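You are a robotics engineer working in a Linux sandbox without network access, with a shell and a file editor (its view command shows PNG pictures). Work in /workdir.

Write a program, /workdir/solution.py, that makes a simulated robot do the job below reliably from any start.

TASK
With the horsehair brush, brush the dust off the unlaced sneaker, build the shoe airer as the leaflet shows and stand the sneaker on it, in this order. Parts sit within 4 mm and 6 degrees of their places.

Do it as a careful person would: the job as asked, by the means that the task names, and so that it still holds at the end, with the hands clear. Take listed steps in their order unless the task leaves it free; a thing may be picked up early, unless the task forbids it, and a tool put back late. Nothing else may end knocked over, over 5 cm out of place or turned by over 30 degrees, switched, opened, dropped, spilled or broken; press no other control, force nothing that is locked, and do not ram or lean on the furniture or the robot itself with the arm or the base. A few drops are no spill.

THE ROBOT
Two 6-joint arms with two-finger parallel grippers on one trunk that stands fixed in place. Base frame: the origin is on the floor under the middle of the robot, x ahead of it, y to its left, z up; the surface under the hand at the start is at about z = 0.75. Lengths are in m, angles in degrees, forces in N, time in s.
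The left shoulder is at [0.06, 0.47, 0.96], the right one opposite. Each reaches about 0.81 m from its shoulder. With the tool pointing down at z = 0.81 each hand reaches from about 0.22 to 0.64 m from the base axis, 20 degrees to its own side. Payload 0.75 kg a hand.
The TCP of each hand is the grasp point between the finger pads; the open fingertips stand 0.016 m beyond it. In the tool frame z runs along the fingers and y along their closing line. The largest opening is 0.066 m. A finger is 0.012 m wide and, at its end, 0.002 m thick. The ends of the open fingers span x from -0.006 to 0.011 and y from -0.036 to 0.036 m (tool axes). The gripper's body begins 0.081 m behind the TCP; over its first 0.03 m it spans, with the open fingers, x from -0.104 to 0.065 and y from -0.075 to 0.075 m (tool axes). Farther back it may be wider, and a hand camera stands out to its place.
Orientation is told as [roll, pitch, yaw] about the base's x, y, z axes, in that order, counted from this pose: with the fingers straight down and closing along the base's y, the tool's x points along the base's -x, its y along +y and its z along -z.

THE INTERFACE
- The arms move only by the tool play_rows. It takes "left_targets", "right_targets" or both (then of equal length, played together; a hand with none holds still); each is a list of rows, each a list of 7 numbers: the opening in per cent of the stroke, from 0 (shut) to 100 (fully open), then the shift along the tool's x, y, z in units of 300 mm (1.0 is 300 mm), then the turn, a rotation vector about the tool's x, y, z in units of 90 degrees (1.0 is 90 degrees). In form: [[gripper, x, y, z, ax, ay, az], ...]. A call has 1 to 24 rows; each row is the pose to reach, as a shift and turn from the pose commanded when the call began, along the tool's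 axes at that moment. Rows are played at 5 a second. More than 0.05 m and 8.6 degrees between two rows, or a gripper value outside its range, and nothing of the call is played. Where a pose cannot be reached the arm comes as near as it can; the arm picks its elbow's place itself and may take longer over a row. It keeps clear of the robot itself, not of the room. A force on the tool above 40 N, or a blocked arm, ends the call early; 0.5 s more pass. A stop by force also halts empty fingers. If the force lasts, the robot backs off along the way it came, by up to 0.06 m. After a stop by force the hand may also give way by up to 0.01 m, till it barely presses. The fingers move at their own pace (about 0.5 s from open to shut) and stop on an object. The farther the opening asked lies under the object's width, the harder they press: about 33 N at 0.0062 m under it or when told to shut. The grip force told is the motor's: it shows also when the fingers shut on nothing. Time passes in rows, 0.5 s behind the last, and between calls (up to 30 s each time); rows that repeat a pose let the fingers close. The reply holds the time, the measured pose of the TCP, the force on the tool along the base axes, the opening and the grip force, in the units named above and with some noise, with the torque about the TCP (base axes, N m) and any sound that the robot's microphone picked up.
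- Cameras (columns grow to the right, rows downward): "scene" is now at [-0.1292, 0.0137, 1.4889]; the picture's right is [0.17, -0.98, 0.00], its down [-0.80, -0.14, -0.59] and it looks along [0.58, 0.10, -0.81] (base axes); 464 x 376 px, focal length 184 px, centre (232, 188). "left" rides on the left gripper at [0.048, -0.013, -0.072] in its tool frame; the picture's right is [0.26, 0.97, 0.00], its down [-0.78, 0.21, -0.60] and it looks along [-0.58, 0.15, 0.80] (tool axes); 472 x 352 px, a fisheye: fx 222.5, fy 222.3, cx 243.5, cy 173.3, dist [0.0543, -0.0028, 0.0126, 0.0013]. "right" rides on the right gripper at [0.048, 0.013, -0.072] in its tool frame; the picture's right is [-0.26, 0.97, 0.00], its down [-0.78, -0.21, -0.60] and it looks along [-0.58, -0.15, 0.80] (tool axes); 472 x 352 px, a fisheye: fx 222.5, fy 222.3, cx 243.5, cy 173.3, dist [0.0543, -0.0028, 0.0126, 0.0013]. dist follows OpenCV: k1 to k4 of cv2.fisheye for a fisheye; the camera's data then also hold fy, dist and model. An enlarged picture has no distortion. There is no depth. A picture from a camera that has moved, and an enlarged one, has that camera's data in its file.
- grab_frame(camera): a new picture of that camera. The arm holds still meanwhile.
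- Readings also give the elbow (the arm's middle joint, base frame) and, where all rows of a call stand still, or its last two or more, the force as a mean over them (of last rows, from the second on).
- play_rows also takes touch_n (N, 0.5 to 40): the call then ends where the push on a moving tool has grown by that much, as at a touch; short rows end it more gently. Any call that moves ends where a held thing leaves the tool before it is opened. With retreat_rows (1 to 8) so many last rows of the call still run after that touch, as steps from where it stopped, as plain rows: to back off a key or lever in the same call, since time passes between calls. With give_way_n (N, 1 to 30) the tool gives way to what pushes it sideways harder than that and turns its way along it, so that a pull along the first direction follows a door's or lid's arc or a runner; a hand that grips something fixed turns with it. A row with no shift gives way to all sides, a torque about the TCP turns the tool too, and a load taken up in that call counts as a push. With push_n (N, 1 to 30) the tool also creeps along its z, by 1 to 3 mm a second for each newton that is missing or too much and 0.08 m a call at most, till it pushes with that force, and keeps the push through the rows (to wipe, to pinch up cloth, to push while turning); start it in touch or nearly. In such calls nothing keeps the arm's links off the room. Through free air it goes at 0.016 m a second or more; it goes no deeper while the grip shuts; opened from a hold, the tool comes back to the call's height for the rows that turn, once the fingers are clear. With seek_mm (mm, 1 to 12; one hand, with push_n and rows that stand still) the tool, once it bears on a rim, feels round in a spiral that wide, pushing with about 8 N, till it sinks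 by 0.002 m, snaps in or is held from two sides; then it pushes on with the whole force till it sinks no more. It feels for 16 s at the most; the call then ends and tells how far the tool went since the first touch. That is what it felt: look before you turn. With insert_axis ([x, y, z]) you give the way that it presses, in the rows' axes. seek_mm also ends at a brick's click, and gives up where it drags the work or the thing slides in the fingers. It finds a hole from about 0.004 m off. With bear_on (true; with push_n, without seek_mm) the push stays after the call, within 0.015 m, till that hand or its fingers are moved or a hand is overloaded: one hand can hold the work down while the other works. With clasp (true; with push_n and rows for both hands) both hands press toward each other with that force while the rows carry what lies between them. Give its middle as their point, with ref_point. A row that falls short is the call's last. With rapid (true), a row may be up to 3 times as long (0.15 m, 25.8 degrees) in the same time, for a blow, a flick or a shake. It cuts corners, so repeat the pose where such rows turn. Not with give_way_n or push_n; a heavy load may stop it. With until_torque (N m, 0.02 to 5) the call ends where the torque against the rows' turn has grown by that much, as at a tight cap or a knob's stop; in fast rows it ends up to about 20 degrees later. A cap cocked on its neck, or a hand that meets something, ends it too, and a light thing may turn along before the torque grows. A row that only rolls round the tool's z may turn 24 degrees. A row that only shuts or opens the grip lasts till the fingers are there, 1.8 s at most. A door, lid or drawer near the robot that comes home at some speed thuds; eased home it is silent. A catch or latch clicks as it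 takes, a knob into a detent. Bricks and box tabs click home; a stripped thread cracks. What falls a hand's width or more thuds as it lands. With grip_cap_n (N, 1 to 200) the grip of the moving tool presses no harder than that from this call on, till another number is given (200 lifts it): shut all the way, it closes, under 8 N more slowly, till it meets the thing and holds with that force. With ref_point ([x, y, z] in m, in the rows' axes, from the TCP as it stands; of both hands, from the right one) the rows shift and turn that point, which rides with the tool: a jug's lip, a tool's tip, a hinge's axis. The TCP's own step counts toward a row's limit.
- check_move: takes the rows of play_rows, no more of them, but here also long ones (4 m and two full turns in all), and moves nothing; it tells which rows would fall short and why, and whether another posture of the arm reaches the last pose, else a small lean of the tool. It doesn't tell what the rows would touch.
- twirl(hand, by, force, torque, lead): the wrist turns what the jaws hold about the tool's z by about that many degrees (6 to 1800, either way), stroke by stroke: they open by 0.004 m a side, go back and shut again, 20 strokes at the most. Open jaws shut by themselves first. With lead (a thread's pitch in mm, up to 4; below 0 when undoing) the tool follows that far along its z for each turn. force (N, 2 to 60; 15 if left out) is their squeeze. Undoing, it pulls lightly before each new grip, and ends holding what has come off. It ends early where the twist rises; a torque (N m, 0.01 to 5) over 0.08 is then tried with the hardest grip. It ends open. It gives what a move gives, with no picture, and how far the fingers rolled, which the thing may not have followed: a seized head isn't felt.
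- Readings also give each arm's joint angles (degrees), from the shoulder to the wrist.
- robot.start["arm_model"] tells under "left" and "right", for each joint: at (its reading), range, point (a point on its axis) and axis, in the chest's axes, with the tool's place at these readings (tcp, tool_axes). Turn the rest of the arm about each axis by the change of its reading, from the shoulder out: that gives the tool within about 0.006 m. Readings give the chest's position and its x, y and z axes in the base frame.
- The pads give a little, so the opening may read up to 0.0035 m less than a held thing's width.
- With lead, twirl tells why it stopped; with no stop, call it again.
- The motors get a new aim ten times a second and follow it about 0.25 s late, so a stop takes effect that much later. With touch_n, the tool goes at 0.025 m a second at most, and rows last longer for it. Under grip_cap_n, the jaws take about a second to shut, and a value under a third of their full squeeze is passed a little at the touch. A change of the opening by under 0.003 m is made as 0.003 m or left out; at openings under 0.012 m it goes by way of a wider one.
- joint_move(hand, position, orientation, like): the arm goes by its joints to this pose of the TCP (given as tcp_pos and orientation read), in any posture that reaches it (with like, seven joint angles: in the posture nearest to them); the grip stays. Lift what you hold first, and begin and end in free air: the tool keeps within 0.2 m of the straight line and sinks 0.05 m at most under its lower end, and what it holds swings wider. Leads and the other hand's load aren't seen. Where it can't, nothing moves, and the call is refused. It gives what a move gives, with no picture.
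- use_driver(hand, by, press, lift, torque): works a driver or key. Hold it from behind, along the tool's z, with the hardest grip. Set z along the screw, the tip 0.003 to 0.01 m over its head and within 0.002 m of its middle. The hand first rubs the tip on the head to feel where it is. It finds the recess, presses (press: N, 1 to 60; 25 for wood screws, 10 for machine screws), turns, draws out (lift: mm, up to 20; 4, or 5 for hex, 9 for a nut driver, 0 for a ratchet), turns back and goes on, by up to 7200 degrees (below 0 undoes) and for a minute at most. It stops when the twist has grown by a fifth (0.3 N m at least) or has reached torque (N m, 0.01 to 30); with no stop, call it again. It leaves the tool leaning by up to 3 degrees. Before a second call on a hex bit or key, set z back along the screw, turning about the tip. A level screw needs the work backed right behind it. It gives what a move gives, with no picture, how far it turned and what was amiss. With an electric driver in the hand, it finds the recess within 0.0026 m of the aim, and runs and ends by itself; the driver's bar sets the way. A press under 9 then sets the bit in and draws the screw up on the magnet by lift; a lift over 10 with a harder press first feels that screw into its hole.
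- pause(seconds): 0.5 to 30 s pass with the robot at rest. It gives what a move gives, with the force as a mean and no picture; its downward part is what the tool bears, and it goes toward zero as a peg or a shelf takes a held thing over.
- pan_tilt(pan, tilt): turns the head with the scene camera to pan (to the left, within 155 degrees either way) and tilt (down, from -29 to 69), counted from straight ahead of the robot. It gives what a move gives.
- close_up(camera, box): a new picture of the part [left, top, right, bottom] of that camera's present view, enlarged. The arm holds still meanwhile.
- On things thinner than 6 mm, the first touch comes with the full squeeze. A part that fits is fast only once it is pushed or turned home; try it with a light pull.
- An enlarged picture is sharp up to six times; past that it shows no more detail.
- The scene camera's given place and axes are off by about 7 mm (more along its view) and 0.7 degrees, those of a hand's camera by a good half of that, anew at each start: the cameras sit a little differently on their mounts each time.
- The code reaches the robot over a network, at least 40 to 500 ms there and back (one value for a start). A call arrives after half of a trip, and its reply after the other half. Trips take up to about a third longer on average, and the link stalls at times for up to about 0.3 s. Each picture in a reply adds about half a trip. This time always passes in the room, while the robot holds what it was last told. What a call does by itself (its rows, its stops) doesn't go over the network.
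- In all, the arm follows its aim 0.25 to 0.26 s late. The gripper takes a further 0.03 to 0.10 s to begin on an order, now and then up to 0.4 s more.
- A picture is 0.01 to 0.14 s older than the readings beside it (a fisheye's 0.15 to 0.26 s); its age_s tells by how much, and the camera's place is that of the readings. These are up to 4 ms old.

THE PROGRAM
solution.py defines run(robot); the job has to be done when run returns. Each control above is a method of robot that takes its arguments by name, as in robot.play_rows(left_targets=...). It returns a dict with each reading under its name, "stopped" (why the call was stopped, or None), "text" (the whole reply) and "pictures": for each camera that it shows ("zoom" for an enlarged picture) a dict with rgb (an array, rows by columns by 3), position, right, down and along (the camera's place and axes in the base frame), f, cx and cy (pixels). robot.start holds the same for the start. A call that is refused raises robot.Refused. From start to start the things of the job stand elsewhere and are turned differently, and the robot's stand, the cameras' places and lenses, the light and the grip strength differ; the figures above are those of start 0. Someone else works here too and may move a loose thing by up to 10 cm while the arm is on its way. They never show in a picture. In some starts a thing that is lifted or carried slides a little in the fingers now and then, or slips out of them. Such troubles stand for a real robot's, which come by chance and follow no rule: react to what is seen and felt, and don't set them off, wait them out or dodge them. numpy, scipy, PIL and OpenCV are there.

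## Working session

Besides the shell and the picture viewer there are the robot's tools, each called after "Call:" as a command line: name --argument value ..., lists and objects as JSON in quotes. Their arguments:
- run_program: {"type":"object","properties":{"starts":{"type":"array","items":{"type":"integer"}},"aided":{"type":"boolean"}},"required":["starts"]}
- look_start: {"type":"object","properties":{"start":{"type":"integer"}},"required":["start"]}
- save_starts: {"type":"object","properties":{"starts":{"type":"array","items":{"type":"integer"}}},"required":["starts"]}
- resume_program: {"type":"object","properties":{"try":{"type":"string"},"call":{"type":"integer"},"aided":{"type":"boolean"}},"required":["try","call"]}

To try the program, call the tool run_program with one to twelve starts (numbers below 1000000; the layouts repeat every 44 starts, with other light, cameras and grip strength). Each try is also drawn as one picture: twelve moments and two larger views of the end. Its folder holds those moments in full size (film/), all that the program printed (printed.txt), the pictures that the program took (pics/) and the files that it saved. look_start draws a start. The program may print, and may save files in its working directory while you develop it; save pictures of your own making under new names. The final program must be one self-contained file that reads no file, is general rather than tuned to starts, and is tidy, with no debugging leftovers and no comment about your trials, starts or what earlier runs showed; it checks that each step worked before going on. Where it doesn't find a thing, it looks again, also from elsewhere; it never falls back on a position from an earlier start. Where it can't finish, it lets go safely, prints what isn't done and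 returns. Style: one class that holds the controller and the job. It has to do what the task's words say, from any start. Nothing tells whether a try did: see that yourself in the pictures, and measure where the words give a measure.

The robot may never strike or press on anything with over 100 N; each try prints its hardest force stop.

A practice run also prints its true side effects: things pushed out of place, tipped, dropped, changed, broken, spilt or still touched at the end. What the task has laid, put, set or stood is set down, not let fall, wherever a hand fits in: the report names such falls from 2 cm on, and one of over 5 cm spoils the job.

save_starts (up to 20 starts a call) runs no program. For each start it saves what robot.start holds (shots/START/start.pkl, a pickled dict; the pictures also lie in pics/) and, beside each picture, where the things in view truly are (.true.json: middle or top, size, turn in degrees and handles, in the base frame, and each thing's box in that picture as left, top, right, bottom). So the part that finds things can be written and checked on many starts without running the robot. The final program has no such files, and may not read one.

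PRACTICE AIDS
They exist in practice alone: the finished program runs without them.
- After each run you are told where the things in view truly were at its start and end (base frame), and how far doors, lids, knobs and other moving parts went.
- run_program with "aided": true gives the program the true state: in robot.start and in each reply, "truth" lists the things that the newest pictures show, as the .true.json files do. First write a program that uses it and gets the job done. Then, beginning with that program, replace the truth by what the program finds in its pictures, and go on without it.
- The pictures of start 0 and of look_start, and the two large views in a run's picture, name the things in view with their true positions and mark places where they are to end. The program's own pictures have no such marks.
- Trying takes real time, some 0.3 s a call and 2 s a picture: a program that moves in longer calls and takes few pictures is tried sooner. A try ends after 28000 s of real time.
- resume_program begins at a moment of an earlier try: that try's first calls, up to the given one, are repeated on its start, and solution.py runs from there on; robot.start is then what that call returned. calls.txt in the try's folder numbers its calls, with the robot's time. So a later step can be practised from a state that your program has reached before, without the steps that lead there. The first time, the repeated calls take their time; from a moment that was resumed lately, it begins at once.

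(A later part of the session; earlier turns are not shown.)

```bash
cd /workdir; cat src/g_control.py src/h_see.py
```

```text
# ---------------------------------------------------------------- the controller and the job

PARKED = {'left': shift(0.28, 0.66, 1.08) @ spin(z=40) @ DOWN,
          'right': shift(0.33, -0.55, 1.13) @ spin(z=-40) @ DOWN}
ON_TABLE = spread([3, 3, 0], [0, 0, 2])
STAND_OFF = 45 * MM  # of the brush from the sneaker, before and after a rub
HEAD_DOUBT = spread([4, 4, 10], 0.45)
MOUNT_DOUBT = spread([3, 3, 5], 0.3)


class ShoeCare:
    """The controller and the job. A step that goes wrong raises RuntimeError."""

    def __init__(self, robot):
        self.robot = robot
        self.arms = [make_arm(robot.start, name) for name in ('left', 'right')]
        self.head = frame()
        self.board = make_thing('board', BOARD, CLEATS, **FIXTURE_KIND)
        self.foot = make_thing('foot', FOOT, **FIXTURE_KIND)
        self.sides = [make_thing('side', SIDE, **SIDE_KIND) for _ in range(2)]
        self.heel_stop = make_thing('heel stop', HEEL_STOP, **HEEL_STOP_KIND)
        self.slats = [make_thing('slat', SLAT, **SLAT_KIND) for _ in range(5)]
        self.brush = make_thing('brush', *BRUSH, **BRUSH_KIND)
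        self.sneaker = make_thing('sneaker', *SNEAKER, **SNEAKER_KIND)
        self.table = frame(shape=TABLE)
        self.room = [self.table, frame(shape=PLATFORM)]
        self.known = []
        self.patches = make_patches()
        self.dusty = list(self.patches)
        self.pans = itertools.cycle((0, 15, -15))
        self.grasp, self.shunned = None, []
        self.read(robot.start)

    # ------------------------------------------------------------ moving

    def read(self, reply):
        for arm in self.arms:
            arm.width = reply[arm.name + '_gripper_width']
            arm.joints, before = np.array(reply[arm.name + '_joint angles'])[JOINTS] * DEG, arm.joints
            if norm(arm.joints - before) < 1:
                arm.joints = before
            set_joints(arm, reading(reply, arm.name))

    def drive(self, arm, path):
        """Play postures as rows, each with its lead."""
        start, old_trail = arm.joints, arm.trail
        bias = arm.aim - start - lead(arm, start, old_trail)
        place, trail, aims = start, old_trail, []
        for joints in path:
            moves = np.abs(joints - place) > 0.04 * DEG
            place, trail = np.where(moves, joints, place), np.where(moves, np.sign(joints - place), trail)
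            if not aims and np.abs(trail - old_trail).max() > 1:
                aims.append(start + bias + lead(arm, start, trail))
            aims.append(place + bias + lead(arm, place, trail))
        self.play(arm, aims)
        arm.trail = trail

    def play(self, arm, aims):
        """Send the motors' aims as rows that aren't too long, and keep track of what is commanded."""
        chain = [arm.aim]
        for aim in aims:
            step = gap(forward(arm, chain[-1])[0], forward(arm, aim)[0])
            count = 1 + int(max(norm(step[:3]) / 0.047, norm(step[3:]) / 0.14))
            chain += list(np.linspace(chain[-1], aim, count + 1)[1:])
        for first in range(1, len(chain), 24):
            part, start = chain[first:first + 24], arm.joints
            back = inverse(forward(arm, arm.aim)[0])
            steps = [gap(np.eye(4), back @ forward(arm, aim)[0]) for aim in part]
            rows = [[100 * arm.opening / STROKE, *step[:3] / 0.3, *step[3:] / (90 * DEG)]
                    for step in steps]
            reply = self.robot.play_rows(**{arm.name + '_targets': np.array(rows).tolist()})
            self.read(reply)
            if reply['stopped']:
                arm.trail = np.sign(arm.joints - start)
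                arm.aim = arm.joints + lead(arm, arm.joints, arm.trail)
                raise RuntimeError('the %s hand was stopped' % arm.name)
            arm.aim = part[-1]

    def go(self, arm, *corners, pace=8 * MM):
        """Take the tool along straight lines through poses."""
        path = path_through(arm, arm.joints, corners, pace)
        if path is None:
            raise RuntimeError('a pose is out of the %s hand\'s reach' % arm.name)
        self.drive(arm, path)

    def lift(self, arm, height, pace=8 * MM):
        self.go(arm, drawn_in(arm, shift(z=height) @ arm.tool.at), pace=pace)

    def settle(self, arm):
        """Take the lead out of the motors' aim, so that an arm which is to stay doesn't creep on."""
        self.play(arm, [arm.aim - FRICTION * arm.trail])
        arm.trail = np.zeros(6)

    def grip(self, arm, opening, rows=3):
        arm.opening = opening
        self.play(arm, [arm.aim] * rows)

    def clearance(self, arm, joints, width, spared=(), enough=25 * MM):
        """The least gap between an arm, with what it holds, and all else. The fingers and their
        load may come near the spared things."""
        set_body(arm, joints, width)
        load = arm.held.parts if arm.held else []
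        moving = arm.body + [arm.pod] + load
        others = [other for other in self.in_sight() if other not in moving]
        (low, high), (other_low, other_high) = bounds_of(moving), bounds_of(others)
        apart = np.maximum(low[:, None] - other_high, other_low - high[:, None]).max(2)
        for i, j in np.argwhere(apart < enough):
            if enough > 0 and not (others[j] in spared and moving[i] in arm.fingers + load):
                enough = distance(moving[i], others[j], enough)
        set_body(arm, arm.joints, arm.width)
        return enough

    def route(self, arm, target, spare=0):
        """Postures that lead up, across and down to a pose, as low as is safe; or None."""
        start, width = arm.tool.at, arm.width if arm.held else arm.opening
        lowest, highest = sorted((start[2, 3], target[2, 3]))
        for level in np.arange(min(highest, lowest + 0.06), 1.2, 0.02):
            path = [arm.joints]
            corners = [drawn_in(arm, shift(z=max(level - end[2, 3], 0)) @ end) for end in (start, target)]
            for corner, margin in zip(corners + [target], (None, 20 * MM + spare, 2 * MM + spare)):
                leg = path_through(arm, path[-1], [corner], 35 * MM)
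                if leg is None or margin and any(self.clearance(arm, joints, width, (), margin) < margin
                                                 for joints in leg + path[-1:]):
                    break
                path += leg
            else:
                return path[1:]
        return None

    def travel(self, arm, target):
        path = self.route(arm, target)
        if path is None:
            raise RuntimeError('no free way for the %s hand' % arm.name)
        self.drive(arm, path)

    def park(self, arm):
        """Take a hand out of the other one's way and out of the scene camera's view."""
        if norm(gap(arm.tool.at, PARKED[arm.name])[:3]) > 0.04:
            self.travel(arm, PARKED[arm.name])

    # ------------------------------------------------------------ looking

    def hand_view(self, arm):
        picture = self.robot.grab_frame(camera=arm.name)['pictures'][arm.name]
        set_joints(arm, camera_pose(picture) @ inverse(arm.mount))
        return make_view(picture, arm.camera)

    def head_view(self, points):
        """The scene camera's enlarged picture of some points."""
        pixels = project(self.overview, points)[0]
        size = np.array(self.overview.rgb.shape[1::-1])
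        half = size * np.clip((np.ptp(pixels, axis=0) / size).max(), 1 / 6, 0.99) / 2
        middle = np.clip((pixels.min(0) + pixels.max(0)) / 2, half, size - half)
        reply = self.robot.close_up(camera='scene', box=np.r_[middle - half, middle + half].tolist())
        return make_view(reply['pictures']['zoom'], self.head)

    def view_of(self, thing, margin=10 * MM):
        corners = apply(world(thing), thing.corners)
        return self.head_view(np.vstack([corners + step for step in block((-1, 1), (-1, 1), (0, 1)) / MM * margin]))

    def in_sight(self):
        return (self.room + [part for thing in self.known for part in thing.parts]
                + [part for arm in self.arms for part in arm.body])

    def measure(self, views, things, loose, arm=None, tries=24, least=0.6):
        """Fit the loose frames, and an arm's tool, to the views. Tells whether enough of each
        thing's edges were met; if not, nothing changes."""
        free = list(loose)
        if arm:
            rates = tool_rates(arm)
            free.append((arm.tool, np.linalg.cholesky(rates @ arm.doubt @ rates.T)))
        homes = [node.at for node, _ in free]
        wanted = [part for other in self.known for part in other.parts] + (arm.fingers if arm else [])
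        result = fit(views, self.in_sight(), wanted, free, tries)
        for thing in things:
            own = [part in thing.parts for part in wanted]
            share = result.met[own].sum() / max(result.count[own].sum(), 20)
            if min(share, result.support + 0.1) < least * thing.sharpness:
                for (node, _), home in zip(free, homes):
                    node.at = home
                return False
        if arm:
            learn(arm, result.doubt[-1])
        return True

    def calibrate_camera(self, arm):
        """Find how the hand's camera sits on its mount, from the fingers at two openings."""
        views = []
        for opening in (STROKE / 3, STROKE):
            self.grip(arm, opening, 5)
            views.append(self.hand_view(arm))
            for part in arm.body[:4]:
                views[-1].own.append(frame(inverse(arm.tool.at) @ world(part), arm.tool, part.shape))
        fingers = views[0].own[:2] + views[1].own[:2]
        fits = []
        for x, y in ((0, 0), (0, 4), (0, -4), (4, 0), (-4, 0)):
            arm.camera.at = arm.mount @ shift(x * MM, y * MM)
            for tries in (64, 1):
                result = fit(views, [self.table], fingers, [(arm.camera, MOUNT_DOUBT)], tries)
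            fits.append((result.met.sum() / max(result.count.sum(), 20), arm.camera.at))
        share, arm.camera.at = max(fits, key=lambda pair: pair[0])
        if share < 0.6:
            raise RuntimeError('the %s camera does not show its fingers' % arm.name)

    def calibrate_arm(self, arm):
        """Learn the errors of an arm's readings from views of the foot in unlike postures."""
        side, seen = math.copysign(1, arm.points[0, 1]), 0
        for roll, pitch, yaw in ((0, 0, 0), (-35, 0, 70), (0, -35, -50), (-15, 15, -20), (-15, -15, 30)):
            target = drawn_in(arm, world(self.foot) @ shift(0, 0, 0.17)
                              @ spin(side * roll, pitch) @ spin(z=side * yaw) @ DOWN)
            if self.route(arm, target):
                self.travel(arm, target)
                seen += self.measure([self.hand_view(arm)], [self.foot], [], arm, tries=96, least=0.75)
            if seen == 3:
                return self.park(arm)
        raise RuntimeError('the %s hand does not see the foot' % arm.name)

    def survey(self):
        """Find the board with the foot and the sides, and with them the scene camera's place."""
        self.read(self.robot.pan_tilt(pan=next(self.pans), tilt=55))
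        picture = self.robot.grab_frame(camera='scene')['pictures']['scene']
        self.head.at = camera_pose(picture)
        self.overview = make_view(picture, self.head)
        self.foot.parent, self.foot.at = None, shift(0.42, 0.05, BOARD_TOP)
        places = search(self.overview, [frame(shape=TABLE), frame(self.foot.at, None, BOARD), self.foot],
                        self.foot, (0.2, 0.35), 5 * MM, range(-12, 13, 4), 3)
        self.known = [self.board, self.foot] + self.sides
        for thing, x, y in zip(self.known[1:], (0, -0.05, 0.05), (0, 0.275, 0.275)):
            thing.parent, thing.at = self.board, shift(x, y)
        for _, self.board.at in places:
            views = [self.head_view(apply(self.board.at, block((-130, 130), (y - 160, y + 160), (0, 50))))
                     for y in (280, 0, -280)]
            loose = [(self.board, spread([8, 8, 0], [0, 0, 1])), (self.head, HEAD_DOUBT)]
            loose += [(thing, spread([1, 1.5, 0], [0, 0, 0.3])) for thing in self.known[1:]]
            if self.measure(views, [self.foot], loose, tries=64):
                self.room[2:] = [frame(None, self.board, KEEP_OUT)]
                return
        self.known = []
        raise RuntimeError('the board with the foot was not found')

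    def grounded(self, at, eye):
        """A pose moved along the line of sight onto the table, the board or the foot."""
        floors = [self.table] + [thing for thing in (self.board, self.foot) if thing in self.known]
        height = 1 - cast(np.r_[at[:2, 3], 1], np.array([[0, 0, -1.0]]), floors)[0][0]
        ray = at[:3, 3] - eye
        return shift(*ray * (height - at[2, 3]) / ray[2]) @ at

    def spot(self, view, group, centre, extent):
        """Search a view for like things that are not known. Those found become known; the others
        are returned."""
        like = group[0]
        probe = make_thing(like.name, *(part.shape for part in like.parts))
        probe.at = shift(*centre[:2], (TABLE_TOP + BOARD_TOP) / 2)
        things, places = self.in_sight() + probe.parts, []
        for score, at in search(view, things, probe, extent, like.grain, like.yaws, 3 + 2 * len(group)):
            probe.at = self.grounded(at, world(view.camera)[:3, 3])
            if not any(overlap(probe, other) for other in self.known):
                for scale, tries in ((2, 32), (1, 1)):
                    result = fit([view], things, probe.parts, [(probe, scale * ON_TABLE)], tries)
                in_full = len(visible_edges(view, probe.parts, probe.parts).points)
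                share = result.met.sum() / max(result.count.sum(), 0.5 * in_full, 20) / like.sharpness
                if min(share, result.support / like.sharpness) > 0.75:
                    places.append((share + score, probe.at))
        missing = list(group)
        for _, probe.at in sorted(places, key=lambda place: -place[0]):
            if missing and not any(overlap(probe, other) for other in self.known):
                thing = missing.pop(0)
                flip = like.yaws.stop == 180 and world(thing)[:3, 0] @ probe.at[:3, 0] < 0
                thing.parent, thing.at = None, probe.at @ spin(z=180 * flip)
                self.known.append(thing)
        return missing

    def views_from_hands(self, centre):
        """Pictures of a spot from each empty hand that can get above it."""
        for arm in sorted(self.arms, key=lambda arm: norm(arm.points[1] - centre)):
            target = drawn_in(arm, shift(centre[0] - 0.03, centre[1], TABLE_TOP + 0.22) @ DOWN)
            if not arm.held and norm(target[:2, 3] - centre[:2]) < 0.22 and self.route(arm, target):
                arm.opening = STROKE
                self.travel(arm, target)
                view = self.hand_view(arm)
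                self.park(arm)
                yield view

    def find(self, group, centre, extent):
        """Find like things round a centre, else anywhere on and behind the board: with the scene
        camera, and with the hands' cameras."""
        self.known = [thing for thing in self.known if thing not in group]
        tiles = apply(world(self.board), list(itertools.product((0, 0.22), (-0.33, -0.11, 0.11, 0.33), [0])))
        tiles = [(tile, (0.13, 0.13)) for tile in tiles[norm(tiles - centre).argsort()]]
        looks = [(False, centre, extent), (True, centre, extent)]
        looks += [(False, *tile) for tile in tiles] + [(True, *tile) for tile in tiles[:3]]
        for by_hand, middle, extent in looks:
            reach = np.array(extent) + np.abs(group[0].shape.corners).max()
            middle = np.r_[middle[:2], TABLE_TOP]
            for view in self.views_from_hands(middle) if by_hand else [
                    self.head_view(middle + block((-1, 1), (-1, 1), (0, 1)) / MM * (*reach, 0.03))]:
                group = self.spot(view, group, middle, extent)
                if not group:
                    return
        raise RuntimeError('the %s was not found' % group[0].name)

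    def refresh(self, thing):
        """Measure a thing that no hand holds, and search for it if it isn't where it was. The
        parts of the airer hide each other, so less of them has to show."""
        if thing in self.known:
            view = self.view_of(thing, 20 * MM)
            tests = [(1, 24, 0.75), (3, 96, 0.75)] + [(0.3, 1, 0.5)] * hangs_on(thing, self.foot)
            if any(self.measure([view], [thing], [(thing, scale * ON_TABLE)], None, tries, least)
                   for scale, tries, least in tests):
                return
        self.find([thing], world(thing)[:3, 3], (0.12, 0.12))
```

```bash
cd /workdir; cat src/i_handle.py src/k_job.py src/z_run.py
```

```text
    # ------------------------------------------------------------ places

    def slot(self, k):
        return [make_place(shift((2 * k - 1) * SLOT_X, 0, SLOT_FLOOR), self.foot, SLIDE_IN)]

    def notch(self, k):
        """Where a bar lies in a pair of notches, either way round."""
        ends = [apply(inverse(world(self.foot)) @ world(side), np.r_[0, NOTCHES[k]] * MM)
                for side in self.sides]
        yaw = math.atan2(*(ends[1] - ends[0])[1::-1]) / DEG
        middle = shift(0, (ends[0][1] + ends[1][1]) / 2, SLOT_FLOOR + NOTCHES[k][1] * MM)
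        return [make_place(middle @ spin(z=yaw + flip), self.foot, DROP_IN) for flip in (0, 180)]

    def perch(self):
        """Where the sneaker stands: toe up the slope of the slats, heel at the heel stop."""
        return [make_place(shift(0, -33.6 * MM, 72.9 * MM) @ spin(y=-7.85, z=-90), self.foot, BACK_IN)]

    def brush_places(self):
        """Where the brush was, and near enough to that for a hand that hardly reaches."""
        home = world(self.brush.home)
        return self.vacant(self.brush, [
            make_place(shift(x, y) @ home, None, [step @ lean for step in LAY_DOWN],
                       cost + math.hypot(x, y) / 0.01)
            for x, y in ((0, 0), (-0.012, 0), (-0.025, 0), (-0.015, -0.02), (-0.015, 0.02))
            for cost, lean in BRUSH_LEANS[:5]])

    def shelves(self, thing):
        """Where a thing may wait for another hand or another grasp."""
        if thing is self.sneaker:
            return self.vacant(thing, [
                make_place(shift(x, y, -BOARD_THICKNESS) @ spin(z=yaw), self.board, cost=5 * (x - y + 0.05))
                for x in (0.19, 0.22) for y in (0.14, 0.18, 0.22) for yaw in (-105, -90, -75, 75, 90, 105)])
        if thing is self.brush:
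            return [make_place(shift(0, y, SLOT_FLOOR) @ spin(z=yaw), self.foot)
                    for y in (-0.06, 0, 0.06) for yaw in (-110, -90, -70, 70, 90, 110)]
        if thing in self.sides:
            return []
        flat = [make_place(shift(-0.02, -0.175) @ spin(z=yaw), self.board) for yaw in (0, 180)]
        return self.vacant(thing, flat + [place for k in range(1, 6) for place in self.notch(k)],
                           [self.board] + self.sides)

    def vacant(self, thing, places, supports=()):
        """The places at which a thing is clear of all others, and of the brush's own place."""
        others = [other for other in self.known if other is not thing and other not in supports]
        if self.brush.home and thing is not self.brush:
            others.append(frame(None, self.brush.home, self.brush.shape))
        return [place for place in places if all(
            distance(frame(None, place, part.shape), other, 9 * MM) > 8 * MM
            for part in thing.parts[:2] for other in others)]

    # ------------------------------------------------------------ planning

    def strain(self, arm, thing, tool, at=None):
        """The cost of having a hand open round a thing; infinite if it can't be there. If the
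        thing's pose is given, the hand has to keep clear of it, too."""
        above = shift(z=0.045) @ tool
        joints = joints_for(arm, tool) if within_reach(arm, tool) and within_reach(arm, above) else None
        if joints is None or leeway(arm, joints) < 6 * DEG or joints_for(arm, above) is None:
            return math.inf
        before = arm.held, thing.parent, thing.at
        arm.held, thing.parent, thing.at = None, None, shift(z=-1) if at is None else at
        room = self.clearance(arm, joints, thing.gape, [self.table, self.board] + thing.parts, 15 * MM)
        arm.held, thing.parent, thing.at = before
        if room < 2 * MM:
            return math.inf
        return 30 * MM / room - 2 + max(0, stretch(arm, tool) - 0.57) / 0.015 + abs(joints[5]) / 2

    def holds(self, thing, start, arms, grasps):
        """The ways to get hold of a thing at a pose, or where it is if none is given. Each comes
        with the least that it can cost, the cheapest first."""
        for arm in arms:
            if start is None and arm.held is thing:
                return [(0, arm, Record(at=inverse(arm.hold.at @ thing.at), leans=[]))]
        free = [arm for arm in arms if arm.held is None or arm.held is thing]
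        return sorted(((grasp.cost + 2 * self.shunned.count(grasp), arm, grasp)
                       for arm in free for grasp in grasps or thing.grasps), key=lambda way: way[0])

    def plan(self, thing, places, arms, grasps=None, start=None):
        """The cheapest way for one hand to take a thing to one of some places, or just to take it."""
        best = Record(cost=math.inf)
        holds, start = self.holds(thing, start, arms, grasps), world(thing) if start is None else start
        goals = [(place, world(place) @ place.entry[-1])
                 for place in sorted(places, key=COST) if place.cost < math.inf]
        for least, arm, grasp in holds:
            near = [(place, goal) for place, goal in goals if within_reach(arm, goal @ grasp.at)]
            if places and not (near and least + near[0][0].cost < best.cost - 0.5):
                continue
            cost, lean = math.inf if grasp.leans else 0, None
            for more, tilt in grasp.leans:
                if least + more < min(cost, best.cost - 0.5):
                    total = least + more + self.strain(arm, thing, start @ tilt @ grasp.at, start @ tilt)
                    cost, lean = (total, tilt) if total < cost else (cost, lean)
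            for place, goal in near or [(None, None)]:
                total = cost
                if place and cost + place.cost < best.cost - 0.5:
                    total += place.cost + self.strain(arm, thing, goal @ grasp.at)
                    total += norm(turn_of(goal @ inverse(start))) / 3
                elif place:
                    break
                if total < best.cost:
                    best = Record(cost=total, arm=arm, grasp=grasp, lean=lean, place=place)
        return best

    # ------------------------------------------------------------ handling

    def watch(self, arm, thing):
        """Measure a thing that a hand is about to take."""
        view = self.view_of(thing, 40 * MM) if thing is self.sneaker else self.hand_view(arm)
        if not self.measure([view], [thing], [(thing, spread([2, 2, 0.3], [0.2, 0.2, 1.5]))], arm, least=0.68):
            raise RuntimeError('the %s is not where it was' % thing.name)

    def watch_load(self, arm, place=None):
        """Measure how a thing sits in the fingers, and where the hand and the airer are.
        Returns the last picture."""
        thing = arm.held
        self.check_load(arm)
        views = [] if thing is self.sneaker else [self.hand_view(arm)]
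        if place or not views:
            views.append(self.view_of(thing, 30 * MM if place else 5 * MM))
        things, loose = [thing], [(arm.hold, thing.play)]
        if place and place.parent is self.foot:
            things.append(self.foot)
            loose.append((self.foot, spread([1, 1, 0], [0, 0, 0.4])))
        hold = arm.hold.at
        tests = [(0, 1, 0.75)] + [(swing, 4, 0.75) for swing in (0, 20, -20, 40, -40)] + [(0, 1, 0.55)]
        for swing, scale, least in tests:
            arm.hold.at = spin(y=swing) @ hold
            if self.measure(views, things, [(node, scale * doubt) for node, doubt in loose], arm,
                            24 * scale, least):
                return views[-1]
        raise RuntimeError('the %s has shifted in the fingers' % thing.name)

    def check_load(self, arm):
        if not fits_between(arm.held, arm.width):
            raise RuntimeError('the %s is not in the fingers' % arm.held.name)

    def tool_for(self, arm, at):
        """The tool's pose that brings a hand's load to a pose."""
        return at @ inverse(arm.hold.at @ arm.held.at)

    def pick(self, thing, way):
        arm, self.grasp = way.arm, way.grasp

        def above(height):
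            return shift(z=height) @ world(thing) @ way.lean @ way.grasp.at

        arm.opening = thing.gape
        self.travel(arm, drawn_in(arm, above(thing.depth + 0.03)))
        self.watch(arm, thing)
        self.go(arm, above(thing.depth + 0.008), pace=10 * MM)
        self.watch(arm, thing)
        self.go(arm, above(thing.depth + 0.002), above(0), pace=6 * MM)
        if norm(gap(arm.tool.at, above(0))[:3]) > 3 * MM:
            self.go(arm, above(0))
        if norm(gap(arm.tool.at, above(0))[:3]) > 6 * MM:
            raise RuntimeError('the fingers met something beside the %s' % thing.name)
        # The fingers centre the thing between them; what is off along their faces stays.
        arm.hold.at = moved(np.eye(4), gap(np.eye(4), inverse(arm.tool.at) @ above(0)) * (1, 0, 1, 0, 1, 0))
        self.grip(arm, 0, 2)
        if not fits_between(thing, arm.width):
            self.grip(arm, thing.gape)
            raise RuntimeError('the fingers did not close on the %s' % thing.name)
        arm.origin = make_place(thing.at, thing.parent, [step @ way.lean for step in DROP_IN])
        arm.held, thing.parent, thing.at = thing, arm.hold, inverse(way.grasp.at)
        thing.home = thing.home or arm.origin
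        self.lift(arm, 0.03)
        self.check_load(arm)

    def put(self, arm, place):
        """Lower the load into a place, and let go once it is down."""
        thing = arm.held

        def way_in(aside=0):
            return [self.tool_for(arm, world(place) @ shift(aside, aside) @ step) for step in place.entry]

        self.travel(arm, drawn_in(arm, shift(z=0.025) @ way_in()[0]))
        for aside in np.array([0, 0, 1, -1, 0, 1.8, -1.8]) * MM:
            self.watch_load(arm, place)
            self.go(arm, way_in(aside)[0])
            self.watch_load(arm, place)
            self.go(arm, *way_in(aside)[1:], pace=3.5 * MM)
            self.watch_load(arm, place)
            if misplaced(thing, world(place) @ place.entry[-1])[2] < 1.8 * thing.slack:
                return self.release(arm, place)
            self.lift(arm, 0.03)
        raise RuntimeError('the %s does not go into its place' % thing.name)

    def release(self, arm, place):
        thing, arm.held = arm.held, None
        thing.parent, thing.at = place.parent, place.at
        self.grip(arm, thing.gape)
        self.lift(arm, thing.depth + 0.02, 10 * MM)
        self.park(arm)
        self.refresh(thing)

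    def carry(self, thing, way):
        if way.cost == math.inf:
            raise RuntimeError('no hand can take the %s where it is to go' % thing.name)
        if way.arm.held is not thing:
            self.pick(thing, way)
        if way.place:
            self.put(way.arm, way.place)

    def relay(self, thing, places, arms, grasps=None):
        """The cheapest way to a shelf from which one of the given hands can take a thing on."""
        shelves = self.shelves(thing)
        for shelf in shelves:
            shelf.cost += 4 + self.plan(thing, places, arms, grasps, world(shelf)).cost
        return self.plan(thing, shelves, self.arms) if shelves else Record(cost=math.inf)

    def bring(self, thing, places, arms, grasps=None):
        """Take a thing to one of some places, or with none given just take it; by way of a shelf
        if one grasp can hardly do that."""
        if all(arm.held is not thing for arm in self.arms):
            self.refresh(thing)
        way = self.plan(thing, places, arms, grasps)
        relay = self.relay(thing, places, arms, grasps) if way.cost > 10 else way
        if relay.cost < way.cost:
            self.carry(thing, relay)
            way = self.plan(thing, places, arms, grasps)
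        self.carry(thing, way)
        return way

    # ------------------------------------------------------------ the job

    def prepare(self):
        """Get the hands out of the way, find the things and calibrate cameras and arms."""
        for arm in self.arms[::-1]:
            self.calibrate_camera(arm)
            self.lift(arm, max(PARKED[arm.name][2, 3] - arm.tool.at[2, 3], 0), 25 * MM)
            self.park(arm)
        self.survey()
        for group, centre, extent in ((self.slats, (0.01, -0.26, 0), (0.1, 0.13)),
                                      ([self.heel_stop], (0.01, -0.32, 0), (0.1, 0.1)),
                                      ([self.brush], (0.2, -0.1, 0), (0.1, 0.12)),
                                      ([self.sneaker], (0.25, 0.15, 0), (0.12, 0.16))):
            self.find(group, apply(world(self.board), centre), extent)
        for arm in self.arms:
            self.calibrate_arm(arm)

    def brush_sneaker(self):
        """The left hand holds the sneaker by one wall while the right one brushes the other side."""
        left, right = self.arms
        while self.dusty:
            if not right.held:
                self.bring(self.brush, [], [right], BRUSHING_GRASPS)
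                self.rest_brush()
            sides = {patch.side for patch in self.dusty}
            grasps = [grasp for side in sides for grasp in PINCHES[-side]]
            if left.held:
                self.carry(self.sneaker, self.relay(self.sneaker, [], [left], grasps))
            grasp = self.bring(self.sneaker, [], [left], grasps).grasp
            self.watch_load(left)
            for patch in [patch for patch in self.dusty if grasp in PINCHES[-patch.side]]:
                self.clean(patch)
        if left.held:
            self.carry(self.sneaker, self.relay(self.sneaker, self.perch(), [left]))
        if np.median([patch.gain for patch in self.patches]) < 0.008:
            raise RuntimeError('the sneaker looks as dusty as before')

    def return_brush(self):
        if self.arms[1].held or norm(gap(world(self.brush), world(self.brush.home))[:3]) > 0.04:
            places = self.brush_places()
            if not places:
                raise RuntimeError('the place of the brush is taken')
            self.bring(self.brush, places, self.arms)
        offset = gap(world(self.brush), world(self.brush.home))
        if norm(offset[:3]) > 0.04 or norm(offset[3:]) > 25 * DEG:
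            raise RuntimeError('the brush is not back in its place')

    def install(self, group, places):
        """Bring the nearest of some like things to a place, till one sits there."""
        for share in (0.7, 0.7, 0.7, 0.85, 1):
            if any(thing in self.known and sits(thing, places, share) for thing in group):
                return
            if share < 1:
                goal = world(places[0])[:3, 3]
                self.bring(min(group, key=lambda thing: norm(world(thing)[:3, 3] - goal)), places, self.arms)
        raise RuntimeError('the %s does not sit in its place' % group[0].name)

    def build_airer(self):
        """As the leaflet shows: the sides, the heel stop at their low end, and the five slats."""
        self.refresh(self.foot)
        for k in (1, 0):
            self.install([self.sides[k]], self.slot(k))
        self.install([self.heel_stop], self.notch(0))
        loose = list(self.slats)
        for k in range(1, 6):
            self.install(loose, self.notch(k))
            loose = [slat for slat in loose if not sits(slat, self.notch(k))]

    def stand_sneaker(self):
        self.install([self.sneaker], self.perch())

    def let_go(self, arm):
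        """Set down what a hand holds, if need be without seeing it, and park the hand."""
        if arm.held and arm.width < 2.5 * MM:
            attach(arm.held, None)
            self.known.remove(arm.held)
            arm.held = None
        if arm.held:
            thing = arm.held
            way = self.plan(thing, [arm.origin] + self.shelves(thing), [arm])
            place = way.place if way.cost < math.inf else arm.origin
            with contextlib.suppress(RuntimeError):
                self.put(arm, place)
            if arm.held:
                steps = [drawn_in(arm, self.tool_for(arm, world(place) @ step)) for step in place.entry]
                self.travel(arm, drawn_in(arm, shift(z=0.025) @ steps[0]))
                self.go(arm, *steps, pace=4 * MM)
                self.release(arm, place)
        self.park(arm)

    def recover(self):
        """After a mishap: empty and park both hands, and look at everything anew."""
        self.shunned.append(self.grasp)
        for arm in self.arms:
            self.let_go(arm)
        for thing in [thing for thing in self.known if thing is not self.board]:
            with contextlib.suppress(RuntimeError):
                self.refresh(thing)

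    def insist(self, step):
        """Do a step, which goes on from wherever it has got to. Returns the trouble, if it lasts."""
        for attempt in range(8):
            try:
                if attempt:
                    self.recover()
                return step()
            except (RuntimeError, self.robot.Refused) as error:
                trouble = str(error)
        return trouble

    def work(self):
        steps = {'finding the things': self.prepare, 'brushing the sneaker': self.brush_sneaker,
                 'putting the brush back': self.return_brush, 'building the airer': self.build_airer,
                 'standing the sneaker on the airer': self.stand_sneaker}
        for k, step in enumerate(steps.values()):
            trouble = self.insist(step)
            if trouble:
                for arm in self.arms:
                    with contextlib.suppress(RuntimeError, self.robot.Refused):
                        self.let_go(arm)
                print('Stopped, as %s. Not done: %s.' % (trouble, ', '.join(list(steps)[k:])))
                return
        print('The sneaker is brushed and stands on the airer.')


def run(robot):
    ShoeCare(robot).work()
```

```bash
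cd /workdir; cat wrap.py x2.py mock.py mocks.sh tmp/st.py mk.sh
```

```text
# ======== dev wrapper
import pickle, traceback, time as _time
np.set_printoptions(precision=2,suppress=True,linewidth=200)
def mmdeg(g): return np.r_[g[:3]/MM,g[3:]/DEG].round(1)
def P(a): return '(%.0f %.0f %.1f y%.1f)'%(*(a[:3,3]/MM),yaw_of(a))
class Spy:
    def __init__(s,robot): s._r=robot; s.start=robot.start; s.Refused=robot.Refused; s.log=[('start',{},robot.start)]; s.n=0
    def __getattr__(s,name):
        def f(**kw):
            r=getattr(s._r,name)(**kw); s.log.append((name,kw,r)); s.n+=1
            if r.get('clock',0)>globals().get('MAX_CLOCK',1e9): raise KeyboardInterrupt
            if r.get('stopped'): log('STOP',r['stopped'][:150])
            return r
        return f
LOG=[]; SPY=[None]
def log(*a): LOG.append('#%d '%SPY[0].n+' '.join(str(x) for x in a))
def truth(r):
    T={}
    for x in r.get('truth') or []: T.setdefault(x['name'],[]).append(x)
    return T
def draw(view,things,wanted=None,s=2,gamma=.7):
    im=(255*(view.rgb[:,:,::-1]/255.)**gamma).astype(np.uint8); im=cv2.resize(im,None,fx=s,fy=s,interpolation=cv2.INTER_CUBIC)
    e=visible_edges(view,things,wanted or things)
    if len(e.points):
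      for p,c in zip(project(view,e.points)[0],e.contrast):
        x,y=np.round((p+.5)*s-.5).astype(int); im[y:y+2,x:x+2]=(0,0,255) if norm(c)>.2 else (255,255,0)
    return im
_fit=fit; LAST=[None]
def fit(views,things,wanted,free,tries=1):
    r=_fit(views,things,wanted,free,tries); LAST[0]=(r,wanted); return r
TN={'side':'notched airer side','slat':'airer slat','heel stop':'heel stop','brush':'horsehair brush','sneaker':'unlaced sneaker','foot':'airer foot','board':'airer parts board'}
class Dev(ShoeCare):
    tfoot=None
    def err(s,thing):
        """estimate minus truth, relative to the foot (mm), from the newest picture"""
        for n,kw,r in s.robot.log[:-3:-1] if hasattr(s.robot,'log') else []:
            T=truth(r)
            if 'airer foot' in T: s.tfoot=T['airer foot'][0]
            if T.get(TN[thing.name]) and s.tfoot:
                c=apply(world(thing),(thing.corners.min(0)+thing.corners.max(0))/2)-world(s.foot)[:3,3]+(0,0,BOARD_TOP)
                f=np.r_[s.tfoot['centre'][:2],0]; t=min(T[TN[thing.name]],key=lambda t:norm(np.array(t['centre'])-f-c)); tc=np.array(t['centre'])-f
                return 'TRUE(%.0f %.0f %.0f y%.0f t%.0f) err(%.1f %.1f %.1f)'%(*tc/MM,t['yaw'],t['tilt'],*(c-tc)/MM)
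        return ''
    def measure(self,views,things,loose,arm=None,*a,**kw):
        t0=_time.process_time(); before=[n.at.copy() for n,_ in loose]; tb=arm.tool.at.copy() if arm else None; thing=things[0]
        ok=super().measure(views,things,loose,arm,*a,**kw); n=self.robot.n; r,wanted=LAST[0]
        cnt=['%d/%d'%(r.met[own].sum(),r.count[own].sum()) for own in ([p in t.parts for p in wanted] for t in things)]
        log(' m',thing.name,'OK' if ok else 'BAD',*cnt,'s%.2f'%r.support,P(world(thing)),self.err(thing),'tool%s'%mmdeg(gap(tb,arm.tool.at)) if arm else '',*['%s%s'%(getattr(x,'name',''),mmdeg(gap(b,x.at))) for b,(x,_) in zip(before,loose)][:2],'%.1fs'%(_time.process_time()-t0))
        ims=[draw(v,self.in_sight(),wanted) for v in views]; h=max(i.shape[0] for i in ims)
        cv2.imwrite('m%04d_%d.jpg'%(n,getattr(self,'_k',0)),np.hstack([np.pad(i,((0,h-i.shape[0]),(0,0),(0,0))) for i in ims]),[1,85]); self._k=getattr(self,'_k',0)+1
        return ok
    def find(s,group,*a):
        log('FIND',group[0].name); super().find(group,*a); log('FOUND',*[P(world(t))+s.err(t) for t in group])
    def pick(s,thing,way):
        log('PICK',thing.name,way.arm.name,'cost %.1f'%way.cost,'grasp',mmdeg(gap(DOWN,way.grasp.at)).round(),'lean %.0f'%(turn_of(way.lean)[0]/DEG),'t=%.0f'%s.clock()); super().pick(thing,way); log(' picked w=%.1f'%(way.arm.width/MM))
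    def put(s,arm,place):
        log('PUT',arm.held.name,arm.name,P(inverse(world(s.foot))@world(place))); s._place=place; super().put(arm,place)
    def watch_load(s,arm,place=None):
        v=super().watch_load(arm,place)
        if place: log('  off place',rel(world(place),world(arm.held)),'F',s.force(arm))
        return v
    def release(s,arm,place):
        thing=arm.held; super().release(arm,place); log('RELEASED',thing.name,'off',rel(world(place),world(thing)),'misplaced',(misplaced(thing,world(place))/MM).round(1),s.err(thing),'t=%.0f'%s.clock())
    def last(s,key):
        return next((r[key] for n,kw,r in s.robot.log[::-1] if key in r),0)
    def clock(s): return s.last('clock')
    def force(s,arm): return np.round(s.last(arm.name+'_force')).astype(int)
    def clean(s,patch):
        s._h=[]; super().clean(patch); log('CLEAN',s.patches.index(patch),'gain %.3f'%patch.gain,(np.diff(s._h)*1000).round(),'t=%.0f'%s.clock())
    def hue(s,patch):
        h=super().hue(patch); s._h.append(h); return h
    def recover(s):
        log('RECOVER')
        try: super().recover()
        except Exception as e: log('TROUBLE in recover',repr(e),where(e)); raise
    def insist(s,step):
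        def logged():
            try: return step()
            except Exception as e:
                log('TROUBLE',repr(e),where(e),'t=%.0f'%s.clock()); s.troubles=getattr(s,'troubles',0)+1; checkpoint(s,'t%d'%s.troubles)
                if s.troubles>=globals().get('MAX_TROUBLES',99): raise KeyboardInterrupt
                raise
        checkpoint(s,step.__name__); return super().insist(logged)
def where(e): return '<'.join(f.name for f in traceback.extract_tb(e.__traceback__)[:0:-1])
def checkpoint(s,name):
    pickle.dump({k:v for k,v in s.__dict__.items() if k!='robot'},open('cp_%s.pkl'%name,'wb')); log('CHECKPOINT',name)
def renew(s):
    """give a checkpoint's things the present shapes and kinds"""
    for ts,shapes,kind in (([s.board],[BOARD,CLEATS],FIXTURE_KIND),([s.foot],[FOOT],FIXTURE_KIND),(s.sides,[SIDE],SIDE_KIND),([s.heel_stop],[HEEL_STOP],HEEL_STOP_KIND),(s.slats,[SLAT],SLAT_KIND),([s.brush],BRUSH,BRUSH_KIND),([s.sneaker],SNEAKER,SNEAKER_KIND)):
        for t in ts:
            t.__dict__.update(kind)
            for p,sh in zip(t.parts,shapes): p.shape=sh
    for p,sh in zip(s.room,(TABLE,PLATFORM,KEEP_OUT)): p.shape=sh
    for a in s.arms:
        for p,sh in zip(a.body+[a.pod],FINGERS+KNUCKLES+[PALM,FOREARM,CAMERA_POD]): p.shape=sh
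    s.shunned=[]
def shot(name,*views):
    ims=[(255*(v.rgb[:,:,::-1]/255.)**.8).astype(np.uint8) for v in views]; h=max(i.shape[0] for i in ims)
    cv2.imwrite('s_%s.png'%name,np.hstack([np.pad(i,((0,h-i.shape[0]),(0,0),(0,0))) for i in ims]))
def look(s,arm,aim,d,dist,half=.12,off=(-12,0)):
    d=unit(np.array(d,float)); best=None
    for roll in range(0,360,20):
        x=unit(np.cross(d,(0,0,1.))); C=pose(aim-d*dist,np.array([x,np.cross(d,x),d]).T)@spin(z=roll)@spin(*off)
        t=C@inverse(arm.camera.at); q=joints_for(arm,t)
        if q is None or t[2,2]>-.1: continue
        if (best is None or -t[2,2]>best[0]) and s.clearance(arm,q,arm.width)>.022: best=(-t[2,2],t)
    if not best: log('no look'); return []
    s.travel(arm,best[1]); v=s.hand_view(arm); h=np.array([472,352])*half; c=np.clip(project(v,aim)[0],h,np.array([472,352])-h)
    return [v,make_view(s.robot.close_up(camera=arm.name,box=np.r_[c-h,c+h].tolist())['pictures']['zoom'],arm.camera)]
def tru(s,name):
    for n,kw,r in s.robot.log[::-1]:
        t=truth(r).get(name)
        if t: return [{k:x[k] for k in ('centre','yaw','tilt','foot_top_z') if k in x} for x in t]
def rel(a,b): return mmdeg(gap(np.eye(4),inverse(a)@b))
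def run(robot):
    spy=SPY[0]=Spy(robot)
    if 'RESUME' in globals(): s=Dev.__new__(Dev); s.__dict__.update(pickle.load(open(RESUME,'rb'))); s.robot=spy; renew(s)
    else: s=Dev(spy)
    try: experiment(s,truth(robot.start))
    except KeyboardInterrupt: print('too many troubles')
    except Exception: print(traceback.format_exc()); log(traceback.format_exc())
    finally:
        checkpoint(s,'end'); pickle.dump(spy.log,open('log.pkl','wb')); open('dev.txt','w').write('\n'.join(LOG)+'\n')
MAX_TROUBLES=4; MAX_CLOCK=2300
PH=[]
def photos(s,sts,tag):
    L=s.arms[0]; K=s.sneaker
    for k,at in enumerate(sts):
        try:
            s.travel(L,s.tool_for(L,at)); s.settle(L); v=s.watch_load(L)
            PH.append(dict(rgb=v.rgb.astype(np.uint8),f=v.f,centre=v.centre,at=inverse(world(K))@world(v.camera),tag=(tag,k,s._side)))
        except RuntimeError as e: log('no photo',e)
    pickle.dump(PH,open('ph.pkl','wb'))
_clean=Dev.clean
def clean(s,patch):
    ps=[p for p in s.patches if p.side==patch.side]
    if getattr(s,'_side',0)!=patch.side:
        s._side=patch.side; s._sts=[s.station(ps[k]).at for k in (-1,-3,-6,0)]; photos(s,s._sts,'before')
    _clean(s,patch)
    if not any(p in s.dusty for p in ps): photos(s,s._sts[::-1],'after'); checkpoint(s,'side%d'%patch.side)
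Dev.clean=clean
def experiment(s,T):
    for step in (s.prepare,s.brush_sneaker,s.return_brush,s.build_airer,s.stand_sneaker):
        t=s.insist(step)
        if t: print(t); return
    print('done',s.clock())
# kinematic mock of the whole job: ./py mock.py layouts...
from off import *
import random
class Mock(ShoeCare):
    t=0; pics=0
    def drive(s,arm,path):
        s.t+=len(path)*.2+.8*(1+len(path)//24); arm.joints=path[-1]; set_body(arm,arm.joints,arm.width)
    def grip(s,arm,o,rows=3): s.t+=1.4; arm.opening=o; arm.width=o if o else s._w
    def settle(s,arm): s.t+=1
    def hand_view(s,arm): s.pics+=1; s.t+=.4
    def view_of(s,*a): s.pics+=1; s.t+=.4; return 1
    def measure(s,*a,**k): s.t+=.4; return True
    def hue(s,p): s.watch_load(s.arms[0]); p.n=getattr(p,'n',0)+1; return .02*(p.n>1)
    def pick(s,thing,way):
        s._w=sum(thing.widths)/2 if thing is not s.sneaker else .008; way.arm.width=thing.gape; g=way.grasp.at
        s.out.append('%s:%s%.0f'%(thing.name[:5],way.arm.name[0].upper(),way.cost)+('/lean%.0f'%(turn_of(way.lean)[0]/DEG) if abs(way.lean[1,2])>.01 else '')); super().pick(thing,way)
    def put(s,arm,place):
        s.out.append('>%.0f,%.0f'%tuple((inverse(world(s.board))@world(place))[:2,3]/MM)); super().put(arm,place)
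    def clean(s,p):
        super().clean(p); L=s.arms[0]
        if p.axes[2,2]>.35 and s.slip<14: s.slip+=4; L.hold.at=L.hold.at@L.held.at@shift(-.066,0,.075)@spin(y=4)@shift(.066,0,-.075)@inverse(L.held.at)
        if sum(q.side==p.side for q in s.dusty)==0: s.slip=0
def trial(k,steps,seed=None):
    s=world_of(k); s.__class__=Mock; s.out=[]; s.slip=0; t0=time.process_time()
    if seed is not None:
        r=np.random.default_rng(seed)
        for a in s.arms: a.errors[:6]=r.normal(size=6)*ERRORS[:6]; a.errors[-3:]=r.normal(size=3)*5*MM; put_arm(s,a,PARKED[a.name])
    have=[t for t in s.slats+[s.heel_stop] if t in s.known]
    for t,y in zip(s.slats+[s.heel_stop],(-.17,-.213,-.256,-.299,-.342,-.385)):
        if t not in s.known:
            for y in (-.385,-.342,-.299,-.256,-.213,-.17):
                t.at=world(s.board)@shift(0,y)
                if all(distance(t,o,.02)>.01 for o in have): break
            s.known.append(t); have.append(t)
    for st in steps:
        t1=s.t
        try:
            if st=='quick_brush': s.dusty=[p for i,p in enumerate(s.patches) if i in (3,10)]; [setattr(p,'gain',1) for p in s.patches]; s.brush_sneaker()
            else: getattr(s,st)()
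            s.out.append('[%.0fs]'%(s.t-t1))
        except RuntimeError as e:
            s.out.append('FAIL %s: %s'%(st,e)); s.out.append(' < '.join(f.name for f in traceback.extract_tb(e.__traceback__)[:0:-1])); pickle.dump({k:v for k,v in s.__dict__.items() if k!='robot'},open('/workdir/tmp/fail%d.pkl'%k,'wb')); break
    print(k,' '.join(s.out),'cpu %.0f pics %d'%(time.process_time()-t0,s.pics),flush=True); return s
if __name__=='__main__':
    steps=[{'b':'brush_sneaker','q':'quick_brush','r':'return_brush','a':'build_airer','s':'stand_sneaker'}[c] for c in sys.argv[1]]
    for k in sys.argv[2:]: trial(int(k),steps,int(k))
#!/bin/bash
# mocks.sh steps layouts... (two processes)
cd /workdir; st=$1; shift; a=(); b=(); i=0
for k in "$@"; do if ((i++%2)); then b+=($k); else a+=($k); fi; done
timeout 560 ./py mock.py $st ${a[@]} > tmp/m0.txt 2>&1 &
sleep 1; timeout 560 ./py mock.py $st ${b[@]} > tmp/m1.txt 2>&1; wait; cat tmp/m0.txt tmp/m1.txt | sort -n | cut -c1-${W:-520}
# feasibility of stations: layouts x sides x brush grasps
from ld import *
import itertools
for k in eval(sys.argv[1]):
  for side in eval(sys.argv[2]):
    for tilt in eval(sys.argv[3]):
        s=world_of(k); L,R=s.arms; K=s.sneaker; t0=time.process_time()
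        g=grasps_along(shift(z=18*MM),[38],[tilt],[])[0]; hold(R,s.brush,g.at); put_arm(s,R,drawn_in(R,world(s.board)@shift(-.02,-.31,.17)@DOWN))
        pg=min(PINCHES[-side],key=COST); hold(L,K,pg.at); put_arm(s,L,drawn_in(L,s.tool_for(L,world(s.board)@shift(.15,.2,.09)@spin(z=90*side))))
        out=[]
        for p in [p for p in s.patches if p.side==side]:
            try:
                w=s.station(p); L.joints=w.joints; set_body(L,L.joints,L.width); z=true_forward(R,w.postures[0])[0]
                out.append('%.1f(y%.0f t%.0f z%.0f e%.0f)'%(w.cost,yaw_of(w.at),math.acos(min(1,w.at[2,2]))/DEG,apply(w.at,K.corners)[:,2].min()/MM-756,math.asin(-z[2,2])/DEG))
            except RuntimeError: out.append('FAIL')
        print(k,'side',side,'tilt',tilt,' '.join(out),'%.0fs'%(time.process_time()-t0),flush=True)
#!/bin/bash
# mk.sh [exp]  -> solution.py ; with an experiment file the dev wrapper is appended
cd /workdir
if [ -n "$1" ]; then cat src/[a-y]_*.py wrap.py $1 > solution.py; else cat src/[a-z]_*.py > solution.py; fi
python3 -m py_compile solution.py && wc -l solution.py
```

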